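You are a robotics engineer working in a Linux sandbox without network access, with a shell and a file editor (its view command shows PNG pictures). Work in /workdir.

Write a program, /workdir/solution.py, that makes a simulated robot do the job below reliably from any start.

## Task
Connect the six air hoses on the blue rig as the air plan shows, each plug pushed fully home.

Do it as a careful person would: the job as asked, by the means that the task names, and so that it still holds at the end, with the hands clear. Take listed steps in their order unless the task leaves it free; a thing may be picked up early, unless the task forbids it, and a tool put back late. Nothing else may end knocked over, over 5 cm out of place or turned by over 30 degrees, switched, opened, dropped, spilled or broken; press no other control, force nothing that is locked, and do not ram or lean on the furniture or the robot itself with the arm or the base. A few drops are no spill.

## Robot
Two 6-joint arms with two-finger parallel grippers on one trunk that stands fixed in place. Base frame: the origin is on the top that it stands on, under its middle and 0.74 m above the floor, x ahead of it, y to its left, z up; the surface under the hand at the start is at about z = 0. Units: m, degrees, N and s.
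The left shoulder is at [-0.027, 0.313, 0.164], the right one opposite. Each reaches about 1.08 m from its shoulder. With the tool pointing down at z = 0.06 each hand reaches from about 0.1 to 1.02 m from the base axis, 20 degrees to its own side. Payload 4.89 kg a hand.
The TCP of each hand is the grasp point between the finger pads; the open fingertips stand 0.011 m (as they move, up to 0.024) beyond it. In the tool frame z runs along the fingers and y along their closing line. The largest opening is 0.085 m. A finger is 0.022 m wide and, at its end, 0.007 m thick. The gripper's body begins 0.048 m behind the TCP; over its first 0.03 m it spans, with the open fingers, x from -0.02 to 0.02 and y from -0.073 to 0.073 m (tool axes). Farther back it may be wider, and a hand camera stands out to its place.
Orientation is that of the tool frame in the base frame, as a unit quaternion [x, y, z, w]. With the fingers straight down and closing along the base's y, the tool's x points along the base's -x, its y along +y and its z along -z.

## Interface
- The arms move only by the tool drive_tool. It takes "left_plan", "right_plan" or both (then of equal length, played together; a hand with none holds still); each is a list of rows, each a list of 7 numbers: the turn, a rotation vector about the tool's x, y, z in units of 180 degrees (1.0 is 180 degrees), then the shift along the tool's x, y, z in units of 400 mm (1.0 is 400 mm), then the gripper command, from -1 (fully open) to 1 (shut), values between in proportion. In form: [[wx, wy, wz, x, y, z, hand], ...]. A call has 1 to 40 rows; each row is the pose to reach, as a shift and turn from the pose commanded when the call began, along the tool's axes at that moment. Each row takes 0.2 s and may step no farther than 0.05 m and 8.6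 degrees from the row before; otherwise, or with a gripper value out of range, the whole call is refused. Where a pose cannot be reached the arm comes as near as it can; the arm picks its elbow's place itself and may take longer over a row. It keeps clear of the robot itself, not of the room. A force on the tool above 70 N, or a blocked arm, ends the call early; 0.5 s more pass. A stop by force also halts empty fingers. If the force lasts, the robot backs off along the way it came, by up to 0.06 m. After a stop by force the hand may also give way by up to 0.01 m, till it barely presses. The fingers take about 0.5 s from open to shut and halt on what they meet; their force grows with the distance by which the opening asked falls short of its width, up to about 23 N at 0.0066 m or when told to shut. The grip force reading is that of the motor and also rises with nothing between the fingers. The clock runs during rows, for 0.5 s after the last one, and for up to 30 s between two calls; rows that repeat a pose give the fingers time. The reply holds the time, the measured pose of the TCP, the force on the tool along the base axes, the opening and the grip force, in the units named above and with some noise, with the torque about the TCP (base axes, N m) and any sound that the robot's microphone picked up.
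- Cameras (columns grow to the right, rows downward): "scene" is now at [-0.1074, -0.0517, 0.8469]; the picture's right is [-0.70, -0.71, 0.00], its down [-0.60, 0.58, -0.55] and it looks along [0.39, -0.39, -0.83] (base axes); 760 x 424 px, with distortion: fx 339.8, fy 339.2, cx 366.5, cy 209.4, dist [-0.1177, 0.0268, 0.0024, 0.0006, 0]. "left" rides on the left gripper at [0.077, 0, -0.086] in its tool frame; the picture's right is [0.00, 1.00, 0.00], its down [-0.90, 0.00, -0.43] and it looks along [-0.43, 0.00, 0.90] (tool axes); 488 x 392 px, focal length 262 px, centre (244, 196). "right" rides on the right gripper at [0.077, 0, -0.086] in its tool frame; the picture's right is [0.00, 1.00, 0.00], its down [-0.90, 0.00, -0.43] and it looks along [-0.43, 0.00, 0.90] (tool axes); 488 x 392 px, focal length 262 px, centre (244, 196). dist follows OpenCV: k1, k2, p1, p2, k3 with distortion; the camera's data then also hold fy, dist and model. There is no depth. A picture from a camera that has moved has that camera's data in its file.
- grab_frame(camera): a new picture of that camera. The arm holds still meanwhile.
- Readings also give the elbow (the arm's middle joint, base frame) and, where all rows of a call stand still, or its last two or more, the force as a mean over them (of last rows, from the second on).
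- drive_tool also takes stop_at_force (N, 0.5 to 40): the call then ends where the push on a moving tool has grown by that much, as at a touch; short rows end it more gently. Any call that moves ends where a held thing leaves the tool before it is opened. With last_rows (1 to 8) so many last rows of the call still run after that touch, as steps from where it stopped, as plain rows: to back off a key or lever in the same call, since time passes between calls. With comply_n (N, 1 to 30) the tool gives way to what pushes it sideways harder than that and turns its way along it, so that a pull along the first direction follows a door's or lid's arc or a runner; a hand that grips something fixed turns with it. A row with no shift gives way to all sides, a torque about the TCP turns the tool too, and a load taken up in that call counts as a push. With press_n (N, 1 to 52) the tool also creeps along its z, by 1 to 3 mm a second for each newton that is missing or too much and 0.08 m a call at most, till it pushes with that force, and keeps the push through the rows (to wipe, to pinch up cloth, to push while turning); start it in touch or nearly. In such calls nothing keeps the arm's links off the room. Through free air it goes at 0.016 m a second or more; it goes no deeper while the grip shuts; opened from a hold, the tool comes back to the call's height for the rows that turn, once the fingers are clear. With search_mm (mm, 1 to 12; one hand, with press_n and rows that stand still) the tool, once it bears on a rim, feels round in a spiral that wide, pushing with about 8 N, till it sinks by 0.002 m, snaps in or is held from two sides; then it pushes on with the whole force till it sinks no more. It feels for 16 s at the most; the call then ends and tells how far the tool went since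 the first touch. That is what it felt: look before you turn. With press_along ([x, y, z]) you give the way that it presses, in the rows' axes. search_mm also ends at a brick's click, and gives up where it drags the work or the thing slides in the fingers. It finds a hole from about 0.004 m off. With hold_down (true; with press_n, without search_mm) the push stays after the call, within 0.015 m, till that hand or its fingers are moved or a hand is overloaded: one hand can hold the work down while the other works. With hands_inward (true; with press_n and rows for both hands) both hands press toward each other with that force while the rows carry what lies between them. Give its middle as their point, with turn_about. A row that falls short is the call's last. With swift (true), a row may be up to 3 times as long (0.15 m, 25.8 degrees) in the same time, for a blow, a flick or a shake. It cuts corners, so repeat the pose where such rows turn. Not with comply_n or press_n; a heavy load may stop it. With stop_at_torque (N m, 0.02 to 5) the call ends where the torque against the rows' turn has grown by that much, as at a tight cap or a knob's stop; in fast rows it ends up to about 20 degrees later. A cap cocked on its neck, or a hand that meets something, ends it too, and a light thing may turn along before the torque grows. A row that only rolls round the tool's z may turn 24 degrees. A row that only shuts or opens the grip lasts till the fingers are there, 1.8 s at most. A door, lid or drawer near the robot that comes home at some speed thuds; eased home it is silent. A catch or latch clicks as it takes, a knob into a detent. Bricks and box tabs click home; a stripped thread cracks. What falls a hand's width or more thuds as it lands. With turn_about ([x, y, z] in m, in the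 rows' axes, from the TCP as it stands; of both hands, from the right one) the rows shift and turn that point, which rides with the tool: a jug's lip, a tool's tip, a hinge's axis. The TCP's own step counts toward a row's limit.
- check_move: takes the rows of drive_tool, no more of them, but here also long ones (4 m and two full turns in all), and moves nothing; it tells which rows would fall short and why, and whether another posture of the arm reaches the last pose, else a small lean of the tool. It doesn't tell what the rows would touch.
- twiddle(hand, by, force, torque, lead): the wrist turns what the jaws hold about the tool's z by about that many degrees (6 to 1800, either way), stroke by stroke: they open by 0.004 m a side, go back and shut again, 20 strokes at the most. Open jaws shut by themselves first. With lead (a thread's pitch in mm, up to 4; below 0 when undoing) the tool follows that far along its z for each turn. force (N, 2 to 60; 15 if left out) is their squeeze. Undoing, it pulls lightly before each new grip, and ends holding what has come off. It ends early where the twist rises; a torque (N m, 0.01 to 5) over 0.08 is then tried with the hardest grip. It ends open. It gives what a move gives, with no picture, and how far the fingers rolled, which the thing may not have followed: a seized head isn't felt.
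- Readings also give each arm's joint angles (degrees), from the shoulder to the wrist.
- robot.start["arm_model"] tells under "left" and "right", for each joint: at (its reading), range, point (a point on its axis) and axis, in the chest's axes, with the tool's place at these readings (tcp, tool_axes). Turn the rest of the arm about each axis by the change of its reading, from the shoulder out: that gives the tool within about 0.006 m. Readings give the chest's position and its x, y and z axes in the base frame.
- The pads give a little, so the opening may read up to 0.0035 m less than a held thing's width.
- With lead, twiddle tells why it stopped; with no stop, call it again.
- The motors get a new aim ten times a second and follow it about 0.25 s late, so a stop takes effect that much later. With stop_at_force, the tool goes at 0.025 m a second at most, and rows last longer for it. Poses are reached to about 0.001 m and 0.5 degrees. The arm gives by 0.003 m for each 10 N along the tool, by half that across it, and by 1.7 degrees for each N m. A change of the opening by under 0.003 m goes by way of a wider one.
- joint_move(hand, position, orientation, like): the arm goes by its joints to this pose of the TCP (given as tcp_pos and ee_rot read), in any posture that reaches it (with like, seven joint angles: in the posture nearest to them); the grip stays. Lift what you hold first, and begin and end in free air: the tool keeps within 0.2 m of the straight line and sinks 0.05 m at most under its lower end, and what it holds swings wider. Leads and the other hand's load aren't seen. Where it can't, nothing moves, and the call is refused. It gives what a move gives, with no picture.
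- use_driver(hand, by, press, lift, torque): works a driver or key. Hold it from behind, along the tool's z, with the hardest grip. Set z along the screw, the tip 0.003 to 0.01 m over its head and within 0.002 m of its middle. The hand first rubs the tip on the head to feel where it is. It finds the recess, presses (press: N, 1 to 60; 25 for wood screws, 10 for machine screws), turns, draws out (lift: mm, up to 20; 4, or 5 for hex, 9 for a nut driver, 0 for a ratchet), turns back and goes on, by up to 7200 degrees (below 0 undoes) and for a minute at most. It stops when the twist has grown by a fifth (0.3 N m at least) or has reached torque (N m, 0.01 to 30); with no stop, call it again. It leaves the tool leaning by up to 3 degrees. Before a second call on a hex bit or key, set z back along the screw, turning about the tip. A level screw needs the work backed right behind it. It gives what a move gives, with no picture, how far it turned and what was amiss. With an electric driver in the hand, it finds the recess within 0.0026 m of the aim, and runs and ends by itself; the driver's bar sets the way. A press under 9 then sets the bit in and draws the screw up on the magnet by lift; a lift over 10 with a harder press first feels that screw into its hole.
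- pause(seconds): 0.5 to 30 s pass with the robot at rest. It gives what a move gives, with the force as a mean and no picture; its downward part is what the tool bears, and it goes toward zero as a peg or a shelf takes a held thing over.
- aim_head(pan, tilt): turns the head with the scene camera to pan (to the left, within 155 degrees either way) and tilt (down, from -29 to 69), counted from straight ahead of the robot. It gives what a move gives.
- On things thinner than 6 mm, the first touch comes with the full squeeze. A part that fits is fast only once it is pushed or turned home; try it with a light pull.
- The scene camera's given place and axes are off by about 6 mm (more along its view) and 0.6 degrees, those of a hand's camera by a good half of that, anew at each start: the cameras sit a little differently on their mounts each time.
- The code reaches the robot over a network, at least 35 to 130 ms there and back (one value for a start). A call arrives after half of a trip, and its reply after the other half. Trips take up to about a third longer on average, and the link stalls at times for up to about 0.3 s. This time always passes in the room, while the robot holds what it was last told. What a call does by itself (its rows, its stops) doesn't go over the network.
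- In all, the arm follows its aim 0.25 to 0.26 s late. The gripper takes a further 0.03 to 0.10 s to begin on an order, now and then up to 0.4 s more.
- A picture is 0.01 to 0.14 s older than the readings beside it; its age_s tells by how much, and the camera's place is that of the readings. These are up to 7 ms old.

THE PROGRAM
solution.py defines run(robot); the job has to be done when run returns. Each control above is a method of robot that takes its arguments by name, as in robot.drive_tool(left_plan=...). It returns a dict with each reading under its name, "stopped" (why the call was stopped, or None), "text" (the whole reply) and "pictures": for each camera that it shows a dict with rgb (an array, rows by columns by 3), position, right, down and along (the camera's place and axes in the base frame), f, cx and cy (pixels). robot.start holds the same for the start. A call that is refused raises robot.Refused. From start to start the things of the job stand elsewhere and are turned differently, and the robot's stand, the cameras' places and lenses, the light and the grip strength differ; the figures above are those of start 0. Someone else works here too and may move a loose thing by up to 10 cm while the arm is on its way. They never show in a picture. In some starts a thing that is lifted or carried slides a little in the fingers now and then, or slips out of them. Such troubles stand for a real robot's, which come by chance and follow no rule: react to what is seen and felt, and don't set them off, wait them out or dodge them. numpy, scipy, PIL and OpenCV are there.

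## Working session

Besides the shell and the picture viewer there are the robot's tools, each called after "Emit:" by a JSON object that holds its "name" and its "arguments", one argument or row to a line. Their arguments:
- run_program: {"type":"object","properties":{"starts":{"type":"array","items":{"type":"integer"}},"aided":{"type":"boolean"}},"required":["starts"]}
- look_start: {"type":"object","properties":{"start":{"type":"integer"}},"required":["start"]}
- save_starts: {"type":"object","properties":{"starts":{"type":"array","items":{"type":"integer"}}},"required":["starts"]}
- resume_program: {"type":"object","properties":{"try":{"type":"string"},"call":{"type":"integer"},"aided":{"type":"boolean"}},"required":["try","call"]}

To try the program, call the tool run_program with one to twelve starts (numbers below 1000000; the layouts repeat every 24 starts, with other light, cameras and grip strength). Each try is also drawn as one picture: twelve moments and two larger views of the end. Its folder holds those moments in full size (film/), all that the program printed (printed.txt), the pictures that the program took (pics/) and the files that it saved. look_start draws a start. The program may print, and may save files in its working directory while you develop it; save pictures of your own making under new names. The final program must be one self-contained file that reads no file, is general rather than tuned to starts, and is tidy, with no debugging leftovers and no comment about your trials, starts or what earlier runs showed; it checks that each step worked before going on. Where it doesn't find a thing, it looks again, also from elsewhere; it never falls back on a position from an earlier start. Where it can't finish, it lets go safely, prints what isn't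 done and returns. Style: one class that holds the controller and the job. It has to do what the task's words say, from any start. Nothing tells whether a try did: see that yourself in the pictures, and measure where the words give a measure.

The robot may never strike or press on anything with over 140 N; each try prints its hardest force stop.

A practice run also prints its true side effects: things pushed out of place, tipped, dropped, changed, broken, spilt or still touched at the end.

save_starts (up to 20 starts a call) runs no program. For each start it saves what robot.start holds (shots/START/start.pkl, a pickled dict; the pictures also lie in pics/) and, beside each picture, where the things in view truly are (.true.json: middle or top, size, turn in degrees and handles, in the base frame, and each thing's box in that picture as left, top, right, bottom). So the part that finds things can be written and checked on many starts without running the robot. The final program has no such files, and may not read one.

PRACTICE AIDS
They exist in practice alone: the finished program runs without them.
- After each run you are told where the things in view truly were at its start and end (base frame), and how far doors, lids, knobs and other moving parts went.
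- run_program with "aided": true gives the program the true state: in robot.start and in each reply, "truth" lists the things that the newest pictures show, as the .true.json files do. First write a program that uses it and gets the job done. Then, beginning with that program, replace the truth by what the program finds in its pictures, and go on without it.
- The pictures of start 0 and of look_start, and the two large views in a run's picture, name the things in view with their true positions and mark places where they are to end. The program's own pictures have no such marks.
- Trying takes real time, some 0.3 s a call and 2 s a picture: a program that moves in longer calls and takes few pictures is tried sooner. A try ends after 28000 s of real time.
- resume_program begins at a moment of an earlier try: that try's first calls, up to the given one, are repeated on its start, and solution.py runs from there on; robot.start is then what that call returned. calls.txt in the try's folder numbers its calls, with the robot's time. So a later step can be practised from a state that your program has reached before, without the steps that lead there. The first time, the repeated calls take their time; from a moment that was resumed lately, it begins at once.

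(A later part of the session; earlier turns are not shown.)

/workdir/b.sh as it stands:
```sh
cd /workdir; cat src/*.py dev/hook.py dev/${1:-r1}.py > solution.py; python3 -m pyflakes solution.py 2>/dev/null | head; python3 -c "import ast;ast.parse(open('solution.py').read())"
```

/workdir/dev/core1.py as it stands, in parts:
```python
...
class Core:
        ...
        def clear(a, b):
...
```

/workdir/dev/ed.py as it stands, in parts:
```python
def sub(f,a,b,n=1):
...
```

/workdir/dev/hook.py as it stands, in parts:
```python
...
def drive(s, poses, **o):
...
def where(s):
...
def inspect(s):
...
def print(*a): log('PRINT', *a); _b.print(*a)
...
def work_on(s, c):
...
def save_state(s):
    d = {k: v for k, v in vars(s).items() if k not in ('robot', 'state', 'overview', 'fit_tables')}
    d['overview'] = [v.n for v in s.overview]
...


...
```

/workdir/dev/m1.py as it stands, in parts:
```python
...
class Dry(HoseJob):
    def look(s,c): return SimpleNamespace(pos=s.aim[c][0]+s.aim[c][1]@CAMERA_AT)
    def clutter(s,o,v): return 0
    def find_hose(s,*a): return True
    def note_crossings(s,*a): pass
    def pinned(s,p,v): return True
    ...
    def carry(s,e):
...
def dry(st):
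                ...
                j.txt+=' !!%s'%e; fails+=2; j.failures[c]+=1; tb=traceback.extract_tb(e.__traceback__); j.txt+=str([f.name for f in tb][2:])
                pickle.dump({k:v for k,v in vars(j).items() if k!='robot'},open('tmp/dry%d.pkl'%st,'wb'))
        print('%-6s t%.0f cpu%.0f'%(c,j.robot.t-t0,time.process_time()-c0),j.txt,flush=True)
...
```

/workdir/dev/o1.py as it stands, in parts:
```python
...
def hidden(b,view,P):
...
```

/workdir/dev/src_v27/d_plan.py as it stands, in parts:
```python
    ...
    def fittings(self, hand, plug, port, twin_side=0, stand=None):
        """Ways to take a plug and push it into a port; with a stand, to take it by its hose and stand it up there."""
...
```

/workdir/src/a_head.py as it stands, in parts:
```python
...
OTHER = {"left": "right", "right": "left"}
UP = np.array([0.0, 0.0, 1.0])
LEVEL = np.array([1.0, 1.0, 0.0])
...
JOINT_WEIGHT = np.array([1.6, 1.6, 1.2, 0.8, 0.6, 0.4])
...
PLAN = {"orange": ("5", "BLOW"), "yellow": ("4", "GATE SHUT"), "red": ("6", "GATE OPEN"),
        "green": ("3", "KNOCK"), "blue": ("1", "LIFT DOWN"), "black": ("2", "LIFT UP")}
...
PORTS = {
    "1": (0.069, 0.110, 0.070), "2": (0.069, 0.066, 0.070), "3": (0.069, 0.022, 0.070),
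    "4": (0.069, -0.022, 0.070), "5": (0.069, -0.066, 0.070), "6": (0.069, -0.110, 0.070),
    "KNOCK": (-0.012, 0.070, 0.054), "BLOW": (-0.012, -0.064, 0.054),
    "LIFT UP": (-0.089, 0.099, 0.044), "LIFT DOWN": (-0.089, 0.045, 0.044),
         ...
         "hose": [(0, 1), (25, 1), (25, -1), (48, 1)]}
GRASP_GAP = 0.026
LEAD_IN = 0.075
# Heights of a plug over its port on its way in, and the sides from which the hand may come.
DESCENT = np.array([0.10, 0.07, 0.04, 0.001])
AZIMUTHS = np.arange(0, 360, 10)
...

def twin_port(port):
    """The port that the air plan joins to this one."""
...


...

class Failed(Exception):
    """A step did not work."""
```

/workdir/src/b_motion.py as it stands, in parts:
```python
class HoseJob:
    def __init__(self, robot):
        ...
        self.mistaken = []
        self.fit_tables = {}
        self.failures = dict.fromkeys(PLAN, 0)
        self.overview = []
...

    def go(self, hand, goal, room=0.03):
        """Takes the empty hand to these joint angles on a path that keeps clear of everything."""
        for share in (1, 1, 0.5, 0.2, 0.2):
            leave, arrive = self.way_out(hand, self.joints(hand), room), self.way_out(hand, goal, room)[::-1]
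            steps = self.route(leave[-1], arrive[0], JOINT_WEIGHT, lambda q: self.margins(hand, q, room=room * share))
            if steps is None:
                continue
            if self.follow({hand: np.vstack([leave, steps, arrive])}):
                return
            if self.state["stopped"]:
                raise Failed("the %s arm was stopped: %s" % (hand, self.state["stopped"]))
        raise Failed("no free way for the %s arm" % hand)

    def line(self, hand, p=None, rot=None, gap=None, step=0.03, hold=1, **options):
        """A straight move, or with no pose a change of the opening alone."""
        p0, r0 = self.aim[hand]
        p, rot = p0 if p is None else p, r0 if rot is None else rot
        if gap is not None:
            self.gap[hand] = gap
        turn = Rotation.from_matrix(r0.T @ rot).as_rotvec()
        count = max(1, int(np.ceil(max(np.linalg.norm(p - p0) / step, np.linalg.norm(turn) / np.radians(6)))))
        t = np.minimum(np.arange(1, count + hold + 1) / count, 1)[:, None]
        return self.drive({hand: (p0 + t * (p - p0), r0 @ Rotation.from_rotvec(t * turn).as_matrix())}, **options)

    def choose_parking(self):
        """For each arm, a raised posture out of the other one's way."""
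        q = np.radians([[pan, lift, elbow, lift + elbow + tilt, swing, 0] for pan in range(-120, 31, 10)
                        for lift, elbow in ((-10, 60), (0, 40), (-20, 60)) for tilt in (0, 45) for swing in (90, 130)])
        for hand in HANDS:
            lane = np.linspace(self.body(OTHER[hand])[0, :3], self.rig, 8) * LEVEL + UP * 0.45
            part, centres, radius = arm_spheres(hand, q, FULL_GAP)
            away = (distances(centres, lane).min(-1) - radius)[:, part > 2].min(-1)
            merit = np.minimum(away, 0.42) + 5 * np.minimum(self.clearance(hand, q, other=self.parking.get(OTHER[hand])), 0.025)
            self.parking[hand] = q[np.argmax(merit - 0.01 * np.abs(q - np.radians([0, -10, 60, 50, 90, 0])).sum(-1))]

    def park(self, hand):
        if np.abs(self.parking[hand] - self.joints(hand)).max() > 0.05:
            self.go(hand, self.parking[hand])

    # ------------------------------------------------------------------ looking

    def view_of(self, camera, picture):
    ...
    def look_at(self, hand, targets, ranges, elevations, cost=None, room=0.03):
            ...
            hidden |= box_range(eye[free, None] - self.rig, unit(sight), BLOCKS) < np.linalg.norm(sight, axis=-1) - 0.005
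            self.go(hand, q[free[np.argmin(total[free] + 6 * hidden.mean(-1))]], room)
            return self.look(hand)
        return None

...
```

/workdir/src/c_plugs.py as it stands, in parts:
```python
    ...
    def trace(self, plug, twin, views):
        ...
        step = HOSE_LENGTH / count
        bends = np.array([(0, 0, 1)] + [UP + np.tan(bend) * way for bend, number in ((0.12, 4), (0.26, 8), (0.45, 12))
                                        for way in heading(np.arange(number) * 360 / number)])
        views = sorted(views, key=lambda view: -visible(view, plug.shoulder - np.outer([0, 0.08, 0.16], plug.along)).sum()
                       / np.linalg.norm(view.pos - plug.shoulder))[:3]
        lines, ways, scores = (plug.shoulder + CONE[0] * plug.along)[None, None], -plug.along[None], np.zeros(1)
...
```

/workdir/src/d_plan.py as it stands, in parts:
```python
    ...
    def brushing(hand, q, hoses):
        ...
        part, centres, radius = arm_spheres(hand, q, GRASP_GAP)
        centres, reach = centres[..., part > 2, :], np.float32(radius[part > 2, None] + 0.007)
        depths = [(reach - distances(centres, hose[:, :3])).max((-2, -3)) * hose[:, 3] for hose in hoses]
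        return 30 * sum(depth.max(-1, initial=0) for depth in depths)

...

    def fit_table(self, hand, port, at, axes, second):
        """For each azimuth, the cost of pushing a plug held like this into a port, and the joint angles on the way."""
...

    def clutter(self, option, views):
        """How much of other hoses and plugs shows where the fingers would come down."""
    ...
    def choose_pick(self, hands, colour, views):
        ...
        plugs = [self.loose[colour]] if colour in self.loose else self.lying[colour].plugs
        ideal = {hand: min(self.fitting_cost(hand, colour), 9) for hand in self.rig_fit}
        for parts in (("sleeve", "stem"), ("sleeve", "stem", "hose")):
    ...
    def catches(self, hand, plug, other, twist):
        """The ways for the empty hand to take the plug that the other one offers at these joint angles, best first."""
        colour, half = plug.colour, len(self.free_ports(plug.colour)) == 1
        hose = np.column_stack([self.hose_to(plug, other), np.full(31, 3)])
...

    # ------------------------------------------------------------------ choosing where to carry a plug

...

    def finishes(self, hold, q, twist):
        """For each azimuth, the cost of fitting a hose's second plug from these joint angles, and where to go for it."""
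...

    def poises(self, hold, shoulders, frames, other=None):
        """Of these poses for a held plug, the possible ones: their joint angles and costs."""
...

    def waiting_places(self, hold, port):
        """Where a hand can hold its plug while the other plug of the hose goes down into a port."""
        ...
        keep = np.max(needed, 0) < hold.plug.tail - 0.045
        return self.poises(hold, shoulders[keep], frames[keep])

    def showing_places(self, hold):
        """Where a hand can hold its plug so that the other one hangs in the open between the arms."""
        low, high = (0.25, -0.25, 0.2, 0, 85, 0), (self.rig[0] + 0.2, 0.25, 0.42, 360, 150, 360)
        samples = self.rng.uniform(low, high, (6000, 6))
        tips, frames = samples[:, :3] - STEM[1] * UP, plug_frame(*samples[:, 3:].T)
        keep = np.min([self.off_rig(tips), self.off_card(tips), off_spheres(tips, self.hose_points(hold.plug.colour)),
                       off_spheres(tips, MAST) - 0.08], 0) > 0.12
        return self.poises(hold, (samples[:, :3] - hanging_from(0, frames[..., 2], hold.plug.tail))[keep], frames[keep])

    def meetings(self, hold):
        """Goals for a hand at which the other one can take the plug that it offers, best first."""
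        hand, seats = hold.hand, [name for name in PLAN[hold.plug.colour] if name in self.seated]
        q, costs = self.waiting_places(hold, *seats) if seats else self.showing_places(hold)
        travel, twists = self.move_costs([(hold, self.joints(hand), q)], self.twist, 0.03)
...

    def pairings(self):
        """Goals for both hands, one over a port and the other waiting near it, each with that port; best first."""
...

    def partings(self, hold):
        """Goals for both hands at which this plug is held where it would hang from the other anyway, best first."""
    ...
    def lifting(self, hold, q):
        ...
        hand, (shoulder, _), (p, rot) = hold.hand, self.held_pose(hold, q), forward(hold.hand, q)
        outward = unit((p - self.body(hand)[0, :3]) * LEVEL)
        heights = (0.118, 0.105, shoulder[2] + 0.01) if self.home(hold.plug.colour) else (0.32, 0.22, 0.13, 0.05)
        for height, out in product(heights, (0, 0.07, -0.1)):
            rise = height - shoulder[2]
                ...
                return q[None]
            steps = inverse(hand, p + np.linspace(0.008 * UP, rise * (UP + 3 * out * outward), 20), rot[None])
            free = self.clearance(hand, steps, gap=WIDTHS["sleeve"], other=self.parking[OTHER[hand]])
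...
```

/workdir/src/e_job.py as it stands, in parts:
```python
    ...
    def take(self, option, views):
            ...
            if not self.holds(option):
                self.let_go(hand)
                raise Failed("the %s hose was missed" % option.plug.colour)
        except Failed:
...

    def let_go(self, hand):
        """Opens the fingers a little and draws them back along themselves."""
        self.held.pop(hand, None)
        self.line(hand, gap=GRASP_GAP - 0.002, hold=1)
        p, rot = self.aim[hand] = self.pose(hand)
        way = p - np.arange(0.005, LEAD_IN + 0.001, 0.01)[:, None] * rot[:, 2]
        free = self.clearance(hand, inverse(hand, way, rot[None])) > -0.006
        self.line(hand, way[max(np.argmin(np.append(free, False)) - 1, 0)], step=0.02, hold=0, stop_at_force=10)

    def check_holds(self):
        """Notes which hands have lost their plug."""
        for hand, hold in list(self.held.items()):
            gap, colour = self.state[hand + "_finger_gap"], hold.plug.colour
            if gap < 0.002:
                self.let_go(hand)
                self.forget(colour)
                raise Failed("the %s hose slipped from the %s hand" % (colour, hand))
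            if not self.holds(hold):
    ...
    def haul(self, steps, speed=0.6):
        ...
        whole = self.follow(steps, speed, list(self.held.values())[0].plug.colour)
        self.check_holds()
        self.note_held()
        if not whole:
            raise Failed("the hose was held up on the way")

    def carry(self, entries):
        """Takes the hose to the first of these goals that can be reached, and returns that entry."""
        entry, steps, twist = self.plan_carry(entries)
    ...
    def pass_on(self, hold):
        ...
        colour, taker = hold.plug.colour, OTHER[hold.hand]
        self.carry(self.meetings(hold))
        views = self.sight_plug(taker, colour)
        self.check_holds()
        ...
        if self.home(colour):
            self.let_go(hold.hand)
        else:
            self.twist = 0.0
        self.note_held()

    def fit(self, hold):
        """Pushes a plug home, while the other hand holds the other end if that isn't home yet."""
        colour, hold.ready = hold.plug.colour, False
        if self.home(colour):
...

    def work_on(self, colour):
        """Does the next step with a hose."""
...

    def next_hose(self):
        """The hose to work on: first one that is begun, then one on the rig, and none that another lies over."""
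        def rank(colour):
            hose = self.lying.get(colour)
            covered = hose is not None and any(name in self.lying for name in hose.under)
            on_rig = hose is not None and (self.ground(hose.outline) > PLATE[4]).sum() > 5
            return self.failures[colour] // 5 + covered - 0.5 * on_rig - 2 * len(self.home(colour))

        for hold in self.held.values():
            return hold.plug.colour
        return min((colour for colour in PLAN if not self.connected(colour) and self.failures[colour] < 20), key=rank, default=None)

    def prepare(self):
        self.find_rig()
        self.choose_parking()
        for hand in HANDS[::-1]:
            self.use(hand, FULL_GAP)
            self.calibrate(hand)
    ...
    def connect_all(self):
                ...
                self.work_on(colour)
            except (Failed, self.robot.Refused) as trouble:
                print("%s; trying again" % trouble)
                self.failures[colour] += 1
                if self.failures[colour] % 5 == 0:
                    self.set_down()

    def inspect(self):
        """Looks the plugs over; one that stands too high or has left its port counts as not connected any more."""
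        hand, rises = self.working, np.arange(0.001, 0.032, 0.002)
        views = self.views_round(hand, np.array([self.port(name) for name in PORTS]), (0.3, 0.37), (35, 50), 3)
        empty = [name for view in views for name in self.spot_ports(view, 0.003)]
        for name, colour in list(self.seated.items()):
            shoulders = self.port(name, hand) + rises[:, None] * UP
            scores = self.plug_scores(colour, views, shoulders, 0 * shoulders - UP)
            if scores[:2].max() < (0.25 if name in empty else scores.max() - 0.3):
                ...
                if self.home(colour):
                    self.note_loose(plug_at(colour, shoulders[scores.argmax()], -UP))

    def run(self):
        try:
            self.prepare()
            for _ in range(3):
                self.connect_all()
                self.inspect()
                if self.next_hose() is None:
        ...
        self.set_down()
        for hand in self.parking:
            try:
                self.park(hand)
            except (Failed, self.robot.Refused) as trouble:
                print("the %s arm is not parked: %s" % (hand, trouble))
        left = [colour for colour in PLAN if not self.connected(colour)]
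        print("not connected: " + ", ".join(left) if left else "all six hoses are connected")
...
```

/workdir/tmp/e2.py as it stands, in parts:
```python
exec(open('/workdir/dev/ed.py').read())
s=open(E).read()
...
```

```bash
cd /workdir && cp -r src dev/src_v31 && cat dev/ed.py && cat > tmp/e.py <<'E'
exec(open('dev/ed.py').read())
def cut(F, a, b, new):
    t=open(F).read(); i=t.index(a); k=t.index(b,i); open(F,'w').write(t[:i]+new+t[k:])
# ---- head
sub(A,'''def twin_port(port):''','''def usual_hold(hand, colour, part, way):
    """A hold on this part of a plug, for planning ahead."""
    at, axes = grip_pose(part, *way, 0.007)
    return SimpleNamespace(hand=hand, plug=plug_at(colour, UP, -UP), at=at, axes=axes)


def twin_port(port):''')
sub(A,'''class Failed(Exception):''','''def remembered(method):
    """Keeps what a planning method returns for the same ports and holds, till the plans are cleared."""
    def recall(self, *args):
        key = method, *[(arg.hand, arg.plug.colour, arg.plug.tail, arg.at.tobytes(), arg.axes.tobytes())
                        if isinstance(arg, SimpleNamespace) else arg for arg in args]
        if key not in self.plans:
            self.plans[key] = method(self, *args)
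        return self.plans[key]
    return recall


class Failed(Exception):''')
# ---- motion
sub(B,'''        self.fit_tables = {}
''','''        self.blocked = []
        self.plans = {}
''')
cut(B,'    def go(self, hand, goal','    def line(self','''    def go(self, hand, goal, room=0.03):
        """Takes the empty hand to these joint angles on a path that keeps clear of everything."""
        for _ in range(4):
            leave, arrive = self.way_out(hand, self.joints(hand), room), self.way_out(hand, goal, room)[::-1]
            routes = (self.route(leave[-1], arrive[0], JOINT_WEIGHT, lambda q: self.margins(hand, q, room=room * share), turns)
                      for share, turns in ((1, 200), (0.5, 300), (0.1, 600)))
            steps = next((steps for steps in routes if steps is not None), None)
            if steps is None:
                break
            if self.follow({hand: np.vstack([leave, steps, arrive])}):
                return
            if self.state["stopped"]:
                self.withdraw(hand)
        raise Failed("no free way for the %s arm" % hand)

    def open_lengths(self, hand, points):
        """For rows of places that begin where the hand is: its joint angles, and how many places it can go through."""
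        q = inverse(hand, points, self.aim[hand][1][None])
        flat = q.reshape(-1, 6)
        steps = {name: flat if name == hand else np.tile(self.joints(name), (len(flat), 1)) for name in self.held}
        margins = (self.carry_margins(steps, 0) if hand in self.held else self.margins(hand, flat)).reshape(q.shape[:-1] + (-1,))
        free = (margins > np.minimum(margins[..., :1, :], 0) - 0.002).all(-1)
        free &= np.abs(np.diff(q, axis=-2, prepend=q[..., :1, :])).max(-1) < 0.25
        return q, np.maximum(np.cumprod(free, -1).sum(-1), 1)

    def shift(self, hand, way, **options):
        """Moves a hand straight by this much, or as far as it can go."""
        points = self.aim[hand][0] + np.linspace(0, 1, int(np.linalg.norm(way) / 0.005) + 2)[:, None] * way
        return self.line(hand, points[self.open_lengths(hand, points)[1] - 1], step=0.01, **options)

    def give_way(self, hand):
        """Yields to what pulls on a hand. Returns the side of the hand, seen along its fingers, on which that acts."""
        z = self.aim[hand][1][:, 2]
        force, torque = (np.array(self.state[hand + name]) for name in ("_contact_force", "_wrist_torque"))
        if np.linalg.norm(force) < 2:
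            return np.zeros(3)
        self.shift(hand, 0.02 * unit(force))
        side = cross(force, torque + 0.09 * cross(z, force)) / (force @ force) - 0.03 * unit(force)
        return unit(side - z * (side @ z))

    def withdraw(self, hand):
        """Takes a hand out from among the hoses; where one holds it, the hand steps aside and tries again."""
        t, tried = np.linspace(0, 1, 13)[:, None], []
        for _ in range(10):
            caught = self.give_way(hand) if self.state["stopped"] else np.zeros(3)
            p, rot = self.aim[hand]
            asides = np.vstack([np.zeros(3), heading(np.arange(0, 360, 45)) @ rot.T]).repeat(3, 0)
            outs = np.tile(unit([-rot[:, 2], UP - rot[:, 2], UP]), (9, 1))
            ways = np.array([0.05 * aside * ramp(t, 0, 0.33) + 0.13 * out * ramp(t, 0.33 * aside.any(), 1)
                             for aside, out in zip(asides, outs)])
            q, lengths = self.open_lengths(hand, p + ways)
            own = self.held[hand].plug.colour if hand in self.held else None
            brushing = self.brushing(hand, np.nan_to_num(q)[..., None, :], self.arches(own)) + np.zeros(q.shape[:2])
            cost = np.where(np.arange(13) < lengths[:, None], brushing, 3).mean(-1) + 0.15 * asides.any(-1) + asides @ caught
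            cost += 0.05 * outs @ rot[:, 2] + sum(ramp(np.abs(ways - way).max((1, 2)), 0.07, 0) for way in tried)
            k = cost.argmin()
            tried.append(ways[k])
            if self.drive({hand: (p + ways[k, :lengths[k]], np.tile(rot, (lengths[k], 1, 1)))}, stop_at_force=8):
                return

''')
sub(B,'''        if np.abs(self.parking[hand] - self.joints(hand)).max() > 0.05:
            self.go(hand, self.parking[hand])''','''        try:
            if np.abs(self.parking[hand] - self.joints(hand)).max() > 0.05:
                self.go(hand, self.parking[hand])
        except Failed as trouble:
            print("%s; it stays where it is" % trouble)''')
sub(B,'''            self.go(hand, q[free[np.argmin(total[free] + 6 * hidden.mean(-1))]], room)
            return self.look(hand)
        return None''','''            goals, total = q[free], total[free] + 6 * hidden.mean(-1)
            for _ in range(3):
                try:
                    self.go(hand, goals[total.argmin()], room)
                    return self.look(hand)
                except Failed:
                    total += 5 * ramp(np.abs((goals - goals[total.argmin()]) * JOINT_WEIGHT).max(-1), 1.5, 0)
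            break
        return None''')
# ---- plugs
sub(C,'''((0.12, 4), (0.26, 8), (0.45, 12))''','''((0.12, 4), (0.26, 8), (0.45, 12), (0.68, 12))''')
sub(C,'''plug.shoulder))[:3]''','''plug.shoulder))[:4]''')
# ---- plan
sub(D,'''        centres, reach = centres[..., part > 2, :], np.float32(radius[part > 2, None] + 0.007)
        depths = [(reach - distances(centres, hose[:, :3])).max((-2, -3)) * hose[:, 3] for hose in hoses]''',
'''        centres, reach = centres[..., part > 2, :], np.float32(radius[part > 2, None] + 0.007)
        camera = np.float32(1 + 0.7 * (arm_model(GRASP_GAP)[1][part > 2, 6:7] > 0.03))
        depths = [((reach - distances(centres, hose[:, :3])) * camera).max((-2, -3)) * hose[:, 3] for hose in hoses]''')
cut(D,'    def fit_table(self','    def clutter(self','''    @remembered
    def fit_table(self, hold, port, second):
        """For each azimuth, the cost of pushing a plug held like this into a port, and the joint angles on the way."""
        home, upright, z = self.port(port, hold.hand), plug_frame(AZIMUTHS), hold.axes[:, 2]
        way = hold.at - np.vstack([np.outer(DESCENT, UP), RELEASE * z, RELEASE * z + 0.07 * unit(UP + z)])
        poses = home + way @ upright.transpose(0, 2, 1), (upright @ hold.axes)[:, None]
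        hoses = self.arches(hold.plug.colour)
        hoses += [np.column_stack([hose_curve(self.port(twin_port(port)), -UP, home, -UP), np.full(31, 1.5)])] * second
        costs = self.pose_costs(hold.hand, *poses, hoses) + 0.2 * abs(z[2] - 0.7)
        costs += sum(0.8 * ramp(heading(AZIMUTHS) @ side, 0.7, 1) for name, side in self.blocked if name == port)
        return costs, np.nan_to_num(inverse(hold.hand, *poses))

    @remembered
    def fit_goals(self, hold, helper=None):
        """Where a hand can go to fit its plug, with a helper's hand waiting near: costs, ports, joint angles of each."""
        hand, colour, rows = hold.hand, hold.plug.colour, []
        for port in self.free_ports(colour):
            costs, way = self.fit_table(hold, port, helper is None)
            usable = np.flatnonzero(costs < costs.min() + 1.5)
            if helper is None:
                rows += [(costs[k], port, way[k, 0]) for k in usable]
            elif len(usable):
                later = min(np.sort(self.fit_table(usual_hold(hand, colour, "sleeve", grip), twin_port(port), True)[0])[:2].mean()
                            for grip in GRIPS["sleeve"])
                q, waiting = self.waiting_places(helper, port)
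                bearings = unit((self.held_pose(helper, q)[0] - self.port(port)) * LEVEL)
                for k in usable[::len(usable) // 15 + 1] if len(q) and np.isfinite(later) else []:
                    apart = arms_apart(hand, way[k, [0, -1], None], GRASP_GAP, q, GRASP_GAP).min(0)
                    total = costs[k] + later + waiting + ramp(apart, 0.05, 0) + ramp(bearings @ heading(AZIMUTHS[k]), 0.1, 0.9)
                    rows += [(total[i], port, way[k, 0], q[i]) for i in np.argsort(total + 99 * (apart < 0.003))[:8] if apart[i] > 0.003]
        rows = sorted(rows, key=lambda row: row[0])[:100]
        return [np.array(column) for column in zip(*rows)] or [np.zeros(0)]

    def fitting_cost(self, hand, colour, hold=None):
        """The least cost of fitting the free plugs of a hose with this hand, the next of them with this hold."""
        helper = [] if self.home(colour) else [usual_hold(OTHER[hand], colour, "stem", (0, 1))]
        holds = [hold] if hold else [usual_hold(hand, colour, "sleeve", grip) for grip in GRIPS["sleeve"]]
        return min(np.append(self.fit_goals(hold, *helper)[0], [9, 9])[:2].mean() for hold in holds)

''')
sub(D,"ideal = {hand: min(self.fitting_cost(hand, colour), 9) for hand in self.rig_fit}","ideal = {hand: self.fitting_cost(hand, colour) for hand in self.rig_fit}")
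cut(D,'        colour, half = plug.colour, len(self.free_ports','    # ------------------------------------------------------------------ choosing where','''        colour, giver = plug.colour, self.held[OTHER[hand]]
        hose = np.column_stack([self.hose_to(plug, other), np.full(31, 3)])
        options = self.grasps(hand, plug, "sleeve" if hand == self.fitter else "stem", self.arches(colour) + [hose], other)
        for option in options:
            option.later = self.fitting_cost(hand, colour, option) if hand == self.fitter else 0
            option.cost += option.later + self.stem_cost(option) + self.misses(option)
            option.cost += 0.02 * np.abs(option.q - self.joints(hand)).max() ** 2
        options.sort(key=lambda option: option.cost)
        sides = [option.frame.tobytes() for option in options]
        options = [option for k, option in enumerate(options) if sides[:k].count(sides[k]) < 3 and option.later < 9][:30]
        for option in options:
            starts = [(option, option.q)] + [(giver, other)] * (not self.home(colour))
            starts.sort(key=lambda start: start[0].hand != self.fitter)
            if starts[0][0].hand == self.fitter and all(hold.ready for hold, _ in starts):
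                option.cost += min([entry[0] for entry in self.fittings(starts, twist)], default=9) - option.later
        return sorted(options, key=lambda option: option.cost)

''')
cut(D,'    def finishes(self','    def poises(self','''    def fittings(self, starts, twist):
        """From holds with their joint angles, the fitter's first: goals over a port, each with that port; best first."""
        if not len(self.fit_goals(*[hold for hold, _ in starts])[0]):
            return []
        costs, ports, *goals = self.fit_goals(*[hold for hold, _ in starts])
        costs = costs + self.move_costs([(*start, goal) for start, goal in zip(starts, goals)], twist, 0.15)[0]
        return [(costs[k], {hold.hand: goal[k] for (hold, _), goal in zip(starts, goals)}, str(ports[k])) for k in np.argsort(costs)]

''')
sub(D,'''    def waiting_places(self''','''    @remembered
    def waiting_places(self''')
sub(D,'''        return self.poises(hold, shoulders[keep], frames[keep])

    def showing''','''        q, costs = self.poises(hold, shoulders[keep], frames[keep])
        best = np.argsort(costs + self.rng.uniform(0, 0.5, len(q)))[:160]
        return q[best], costs[best]

    def showing''')
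cut(D,'    def showing_places(self','    def meetings(self','''    def showing_places(self, hold):
        """Where a hand can hold its plug so that the other one hangs in the open, best low over the bare table."""
        samples = self.rng.uniform((0.22, -0.35, 0.17, 0, 85, 0), (self.rig[0] + 0.2, 0.35, 0.4, 360, 150, 360), (6000, 6))
        tips, frames = samples[:, :3] - STEM[1] * UP, plug_frame(*samples[:, 3:].T)
        keep = np.min([self.off_rig(tips), self.off_card(tips), off_spheres(tips, self.hose_points(hold.plug.colour)),
                       off_spheres(tips, MAST) - 0.08], 0) > 0.12
        q, costs = self.poises(hold, (samples[:, :3] - hanging_from(0, frames[..., 2], hold.plug.tail))[keep], frames[keep])
        shoulders = self.held_pose(hold, q)[0]
        below = shoulders * LEVEL
        bare = np.min([self.off_rig(below), self.off_card(below), off_spheres(below, self.feet()), below[:, 1] - self.rig[1] + 0.45], 0)
        return q, costs + 0.6 * ramp(bare, 0.15, 0) + shoulders[:, 2] - 0.4

''')
cut(D,'    def pairings(self','    def partings(self','')
sub(D,'''        outward = unit((p - self.body(hand)[0, :3]) * LEVEL)
''','''        outward = unit((p - self.body(hand)[0, :3]) * LEVEL)
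        drifts = [heading(180) * 0.45] * int(self.off_card(shoulder) < 0.15) + [0 * outward, 0.2 * outward, -0.3 * outward]
''')
sub(D,"for height, out in product(heights, (0, 0.07, -0.1)):","for height, drift in product(heights, drifts):")
sub(D,"rise * (UP + 3 * out * outward)","rise * (UP + drift)")
sub(A,'''LEAD_IN = 0.075
''','''LEAD_IN = 0.075
RELEASE = 0.025
''')
# ---- job
cut(E,'    def let_go(self','    def check_holds','''    def let_go(self, hand):
        """Opens the fingers a little and takes them away."""
        self.held.pop(hand, None)
        self.line(hand, gap=GRASP_GAP - 0.002, hold=1)
        self.aim[hand] = self.pose(hand)
        self.shift(hand, -RELEASE * self.aim[hand][1][:, 2], hold=0, stop_at_force=8)
        self.withdraw(hand)

''')
sub(E,'''        self.check_holds()
        self.note_held()
        if not whole:
            raise Failed("the hose was held up on the way")''','''        self.check_holds()
        if self.state["stopped"]:
            self.withdraw(max(steps, key=lambda hand: np.linalg.norm(self.state[hand + "_contact_force"])))
            self.check_holds()
        self.note_held()
        if not whole:
            raise Failed("the hose was held up on the way")''')
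cut(E,'        for hand, hold in list(self.held.items()):\n            p, rot = self.aim[hand]\n            way = p - np.arange(0, 0.8','            self.let_go(hand)\n            self.forget(hold','''        for hand, hold in list(self.held.items()):
            del self.held[hand]
            for _ in range(2):
                if not self.shift(hand, -0.35 * UP, stop_at_force=4):
                    break
''')
sub(E,'''        self.carry(self.meetings(hold))
''','''        self.twist *= len(self.home(colour))
        self.carry(self.meetings(hold))
''')
sub(E,'''            self.let_go(hold.hand)
        else:
            self.twist = 0.0
        self.note_held()''','''            self.let_go(hold.hand)
        self.note_held()''')
cut(E,'        colour, hold.ready = hold.plug.colour, False','    def work_on(self','''        hand, colour, hold.ready = hold.hand, hold.plug.colour, False
        starts = [(self.held[name], self.joints(name)) for name in (hand, OTHER[hand]) if name in self.held]
        port = self.carry(self.fittings(starts, self.twist))[2]
        if not self.push_home(hold, port):
            self.blocked.append((port, self.aim[hand][1] @ hold.axes[0]))
            raise Failed("the %s plug did not go in" % colour)
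        self.seated[port] = colour
        del self.held[hand]
        if self.held:
            self.note_held()
        else:
            self.loose.pop(colour)
            self.hoses[colour] = hose_curve(self.port(port), -UP, self.port(twin_port(port)), -UP)
        self.let_go(hand)
        self.plans.clear()
        if not self.held:
            self.inspect()

''')
cut(E,'    def next_hose(self','    def prepare(self','''    def next_hose(self):
        """The hose to work on: one that is begun, else the next in the plan, unless another lies over its ports."""
        def rank(colour):
            return self.failures[colour] // 5 - 2 * len(self.home(colour))

        for hold in self.held.values():
            return hold.plug.colour
        waiting = [colour for colour in PLAN if not self.connected(colour) and self.failures[colour] < 20]
        if not waiting:
            return None
        first = min(waiting, key=rank)
        span = np.linspace(*[self.port(name)[:2] for name in PLAN[first]], 12)
        across = [colour for colour in waiting if colour in self.lying
                  and (distances(self.lying[colour].outline[:, :2], span).min(-1) < 0.025).sum() > 2]
        return min(across + [first], key=rank)

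''')
sub(E,'''                self.failures[colour] += 1
''','''                self.failures[colour] += 1
                self.plans.clear()
''')
cut(E,'    def inspect(self','        empty = [name','''    def inspect(self):
        """Looks the rig over: notes how its hoses stand, and takes a plug that is not home as not connected."""
        hand, rises = self.working, np.arange(0.001, 0.032, 0.002)
        targets = np.array([self.port(name) + rise * UP for name in PORTS for rise in (0, 0.14)])
        views = self.views_round(hand, targets, (0.36, 0.42), (30, 45, 65), 4)
        if not views:
            return
''')
sub(E,'''                    self.note_loose(plug_at(colour, shoulders[scores.argmax()], -UP))
''','''                    self.note_loose(plug_at(colour, shoulders[scores.argmax()], -UP))
        for colour in filter(self.connected, PLAN):
            line = self.trace(*[plug_at(colour, self.port(name, hand), -UP) for name in PLAN[colour]], views)
            if self.hose_evidence(colour, views, line, unit(np.gradient(line, axis=0))).mean() > 0.25:
                self.hoses[colour] = line[np.linspace(0, len(line) - 1, 31).round().astype(int)]
''')
cut(E,'            for _ in range(3):\n                self.connect_all()','        except (Failed, self.robot.Refused) as trouble:\n            print("giving','''            self.connect_all()
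''')
cut(E,'        for hand in self.parking:\n            try:','        left = [colour','''        for hand in self.parking:
            self.park(hand)
''')
E
python3 tmp/e.py && sed -i 's/fit_tables/plans/' dev/hook.py && sh b.sh && sed -i "s/    def note_crossings(s,\*a): pass/    def note_crossings(s,*a): pass\n    def inspect(s): pass/; s/if k!='robot'}/if k not in ('robot','plans')}/" dev/m1.py && (timeout 570 python3 dev/m1.py 2 21 > tmp/o1.txt 2>&1 & timeout 570 python3 dev/m1.py 0 12 > tmp/o2.txt 2>&1; wait; cat tmp/o1.txt tmp/o2.txt)
```

```text
def sub(f,a,b,n=1):
    s=open(f).read(); assert s.count(a)>=1,(f,a); open(f,'w').write(s.replace(a,b) if n==0 else s.replace(a,b,n))
A='/workdir/src/a_head.py'; B='/workdir/src/b_motion.py'; C='/workdir/src/c_plugs.py'; D='/workdir/src/d_plan.py'; E='/workdir/src/e_job.py'
== start 2 [ 0.35 -0.56  0.  ]
orange t159 cpu26  [r sleeve lean25 f+1 c0.10] c1.17(0/16) tw0 [l stem lean20 f+1 c0.54] c0.42(0/88)5 tw63 c0.69(0/16) tw-22 [r sleeve lean40 f+1 c0.55] c0.12(0/10)BLOW tw12
yellow t158 cpu32  [r sleeve lean48 f+1 c0.12] c1.07(0/16) tw0 [l stem lean20 f+1 c1.15] c0.46(0/100)GATE SHUT tw54 c0.70(0/15) tw91 [r sleeve lean62 f+1 c0.54] c0.05(0/13)4 tw-3
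red    t181 cpu101  [l stem lean-25 f+1 c0.59] c0.52(0/16) tw0 !!no free way for the right arm['pass_on', 'take', 'take', 'go'] c0.59(0/16) tw0 [r sleeve lean40 f-1 c0.50] c0.47(0/100)6 tw-13 c0.88(0/16) tw-87 [r sleeve lean40 f-1 c0.75] c0.43(0/10)GATE OPEN tw40
green  t49 cpu176  [r sleeve lean48 f+1 c0.65] c1.59(0/16) tw0 [l stem lean20 f+1 c1.24] !!no way to carry the hose on['fit', 'carry', 'carry', 'plan_carry']
== start 21 [ 0.35 -0.36  0.  ]
orange t148 cpu44  [r sleeve lean40 f+1 c0.09] c0.79(0/16) tw0 [l stem lean0 f+1 c0.38] c0.27(0/100)5 tw43 c0.66(0/16) tw5 [r sleeve lean48 f+1 c0.60] c0.26(0/14)BLOW tw29
yellow t146 cpu41  [r sleeve lean40 f-1 c0.12] c0.84(0/16) tw0 [l stem lean-0 f+1 c0.26] c0.37(0/100)GATE SHUT tw60 c0.56(0/16) tw49 [r sleeve lean62 f+1 c0.45] c0.10(0/15)4 tw-32
red    t150 cpu37  [r sleeve lean48 f+1 c0.27] c0.92(0/16) tw0 [l stem lean0 f+1 c0.73] c0.39(0/100)6 tw-12 c0.95(0/16) tw-39 [r sleeve lean48 f+1 c0.82] c0.45(0/5)GATE OPEN tw46
green  t155 cpu67  [l sleeve lean48 f+1 c0.17] c0.60(0/16) tw0 [r stem lean20 f+1 c0.40] c0.20(0/100)3 tw10 c1.86(0/16) tw47 [l sleeve lean62 f+1 c1.87] c1.10(0/18)KNOCK tw331
== start 0 [ 0.35 -0.56  0.  ]
orange t154 cpu30  [r sleeve lean48 f+1 c0.12] c0.75(0/16) tw0 [l stem lean0 f+1 c0.21] c0.20(0/100)5 tw24 c0.55(0/16) tw-12 [r sleeve lean40 f+1 c0.47] c0.10(0/10)BLOW tw12
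yellow t153 cpu37  [r sleeve lean40 f-1 c0.15] c0.64(0/16) tw0 [l stem lean20 f+1 c0.45] c0.46(0/100)GATE SHUT tw60 c0.78(0/14) tw42 [r sleeve lean62 f+1 c0.53] c0.07(0/13)4 tw-21
red    t160 cpu25  [r sleeve lean48 f+1 c0.31] c1.16(0/16) tw0 [l stem lean20 f+1 c0.78] c0.58(0/100)6 tw39 c1.31(0/16) tw34 [r sleeve lean40 f-1 c1.13] c0.77(0/10)GATE OPEN tw97
green  t157 cpu40  [r sleeve lean55 f+1 c0.49] c1.16(0/16) tw0 [l stem lean-25 f+1 c0.85] c0.85(0/100)3 tw53 c0.95(0/16) tw21 [r sleeve lean48 f+1 c0.81] c0.52(0/12)KNOCK tw85
blue   t183 cpu31  [r sleeve lean30 f-1 c0.80] c2.10(0/16) tw0 [l stem lean20 f+1 c1.90] c1.50(0/58)1 tw17 c1.60(0/16) tw84 [r sleeve lean62 f+1 c1.35] c0.78(0/8)LIFT DOWN tw73
black  t202 cpu36  [r sleeve lean40 f+1 c1.57] c2.76(0/16) tw0 [l stem lean20 f-1 c2.79] c2.57(0/40)LIFT UP tw-43 c2.77(0/16) tw-73 [r sleeve lean48 f+1 c2.65] c1.58(0/11)2 tw-84
== start 12 [ 0.2  -0.01  0.  ]
orange t139 cpu28  [r sleeve lean25 f+1 c0.36] c1.53(0/16) tw0 [l stem lean0 f+1 c0.57] c0.59(0/8)BLOW tw26 c0.92(0/16) tw37 [r sleeve lean40 f-1 c1.01] c0.45(0/10)5 tw-9
yellow t15 cpu13  !!no way to take the yellow hose['pick_up'] !!no way to take the yellow hose['pick_up']
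```

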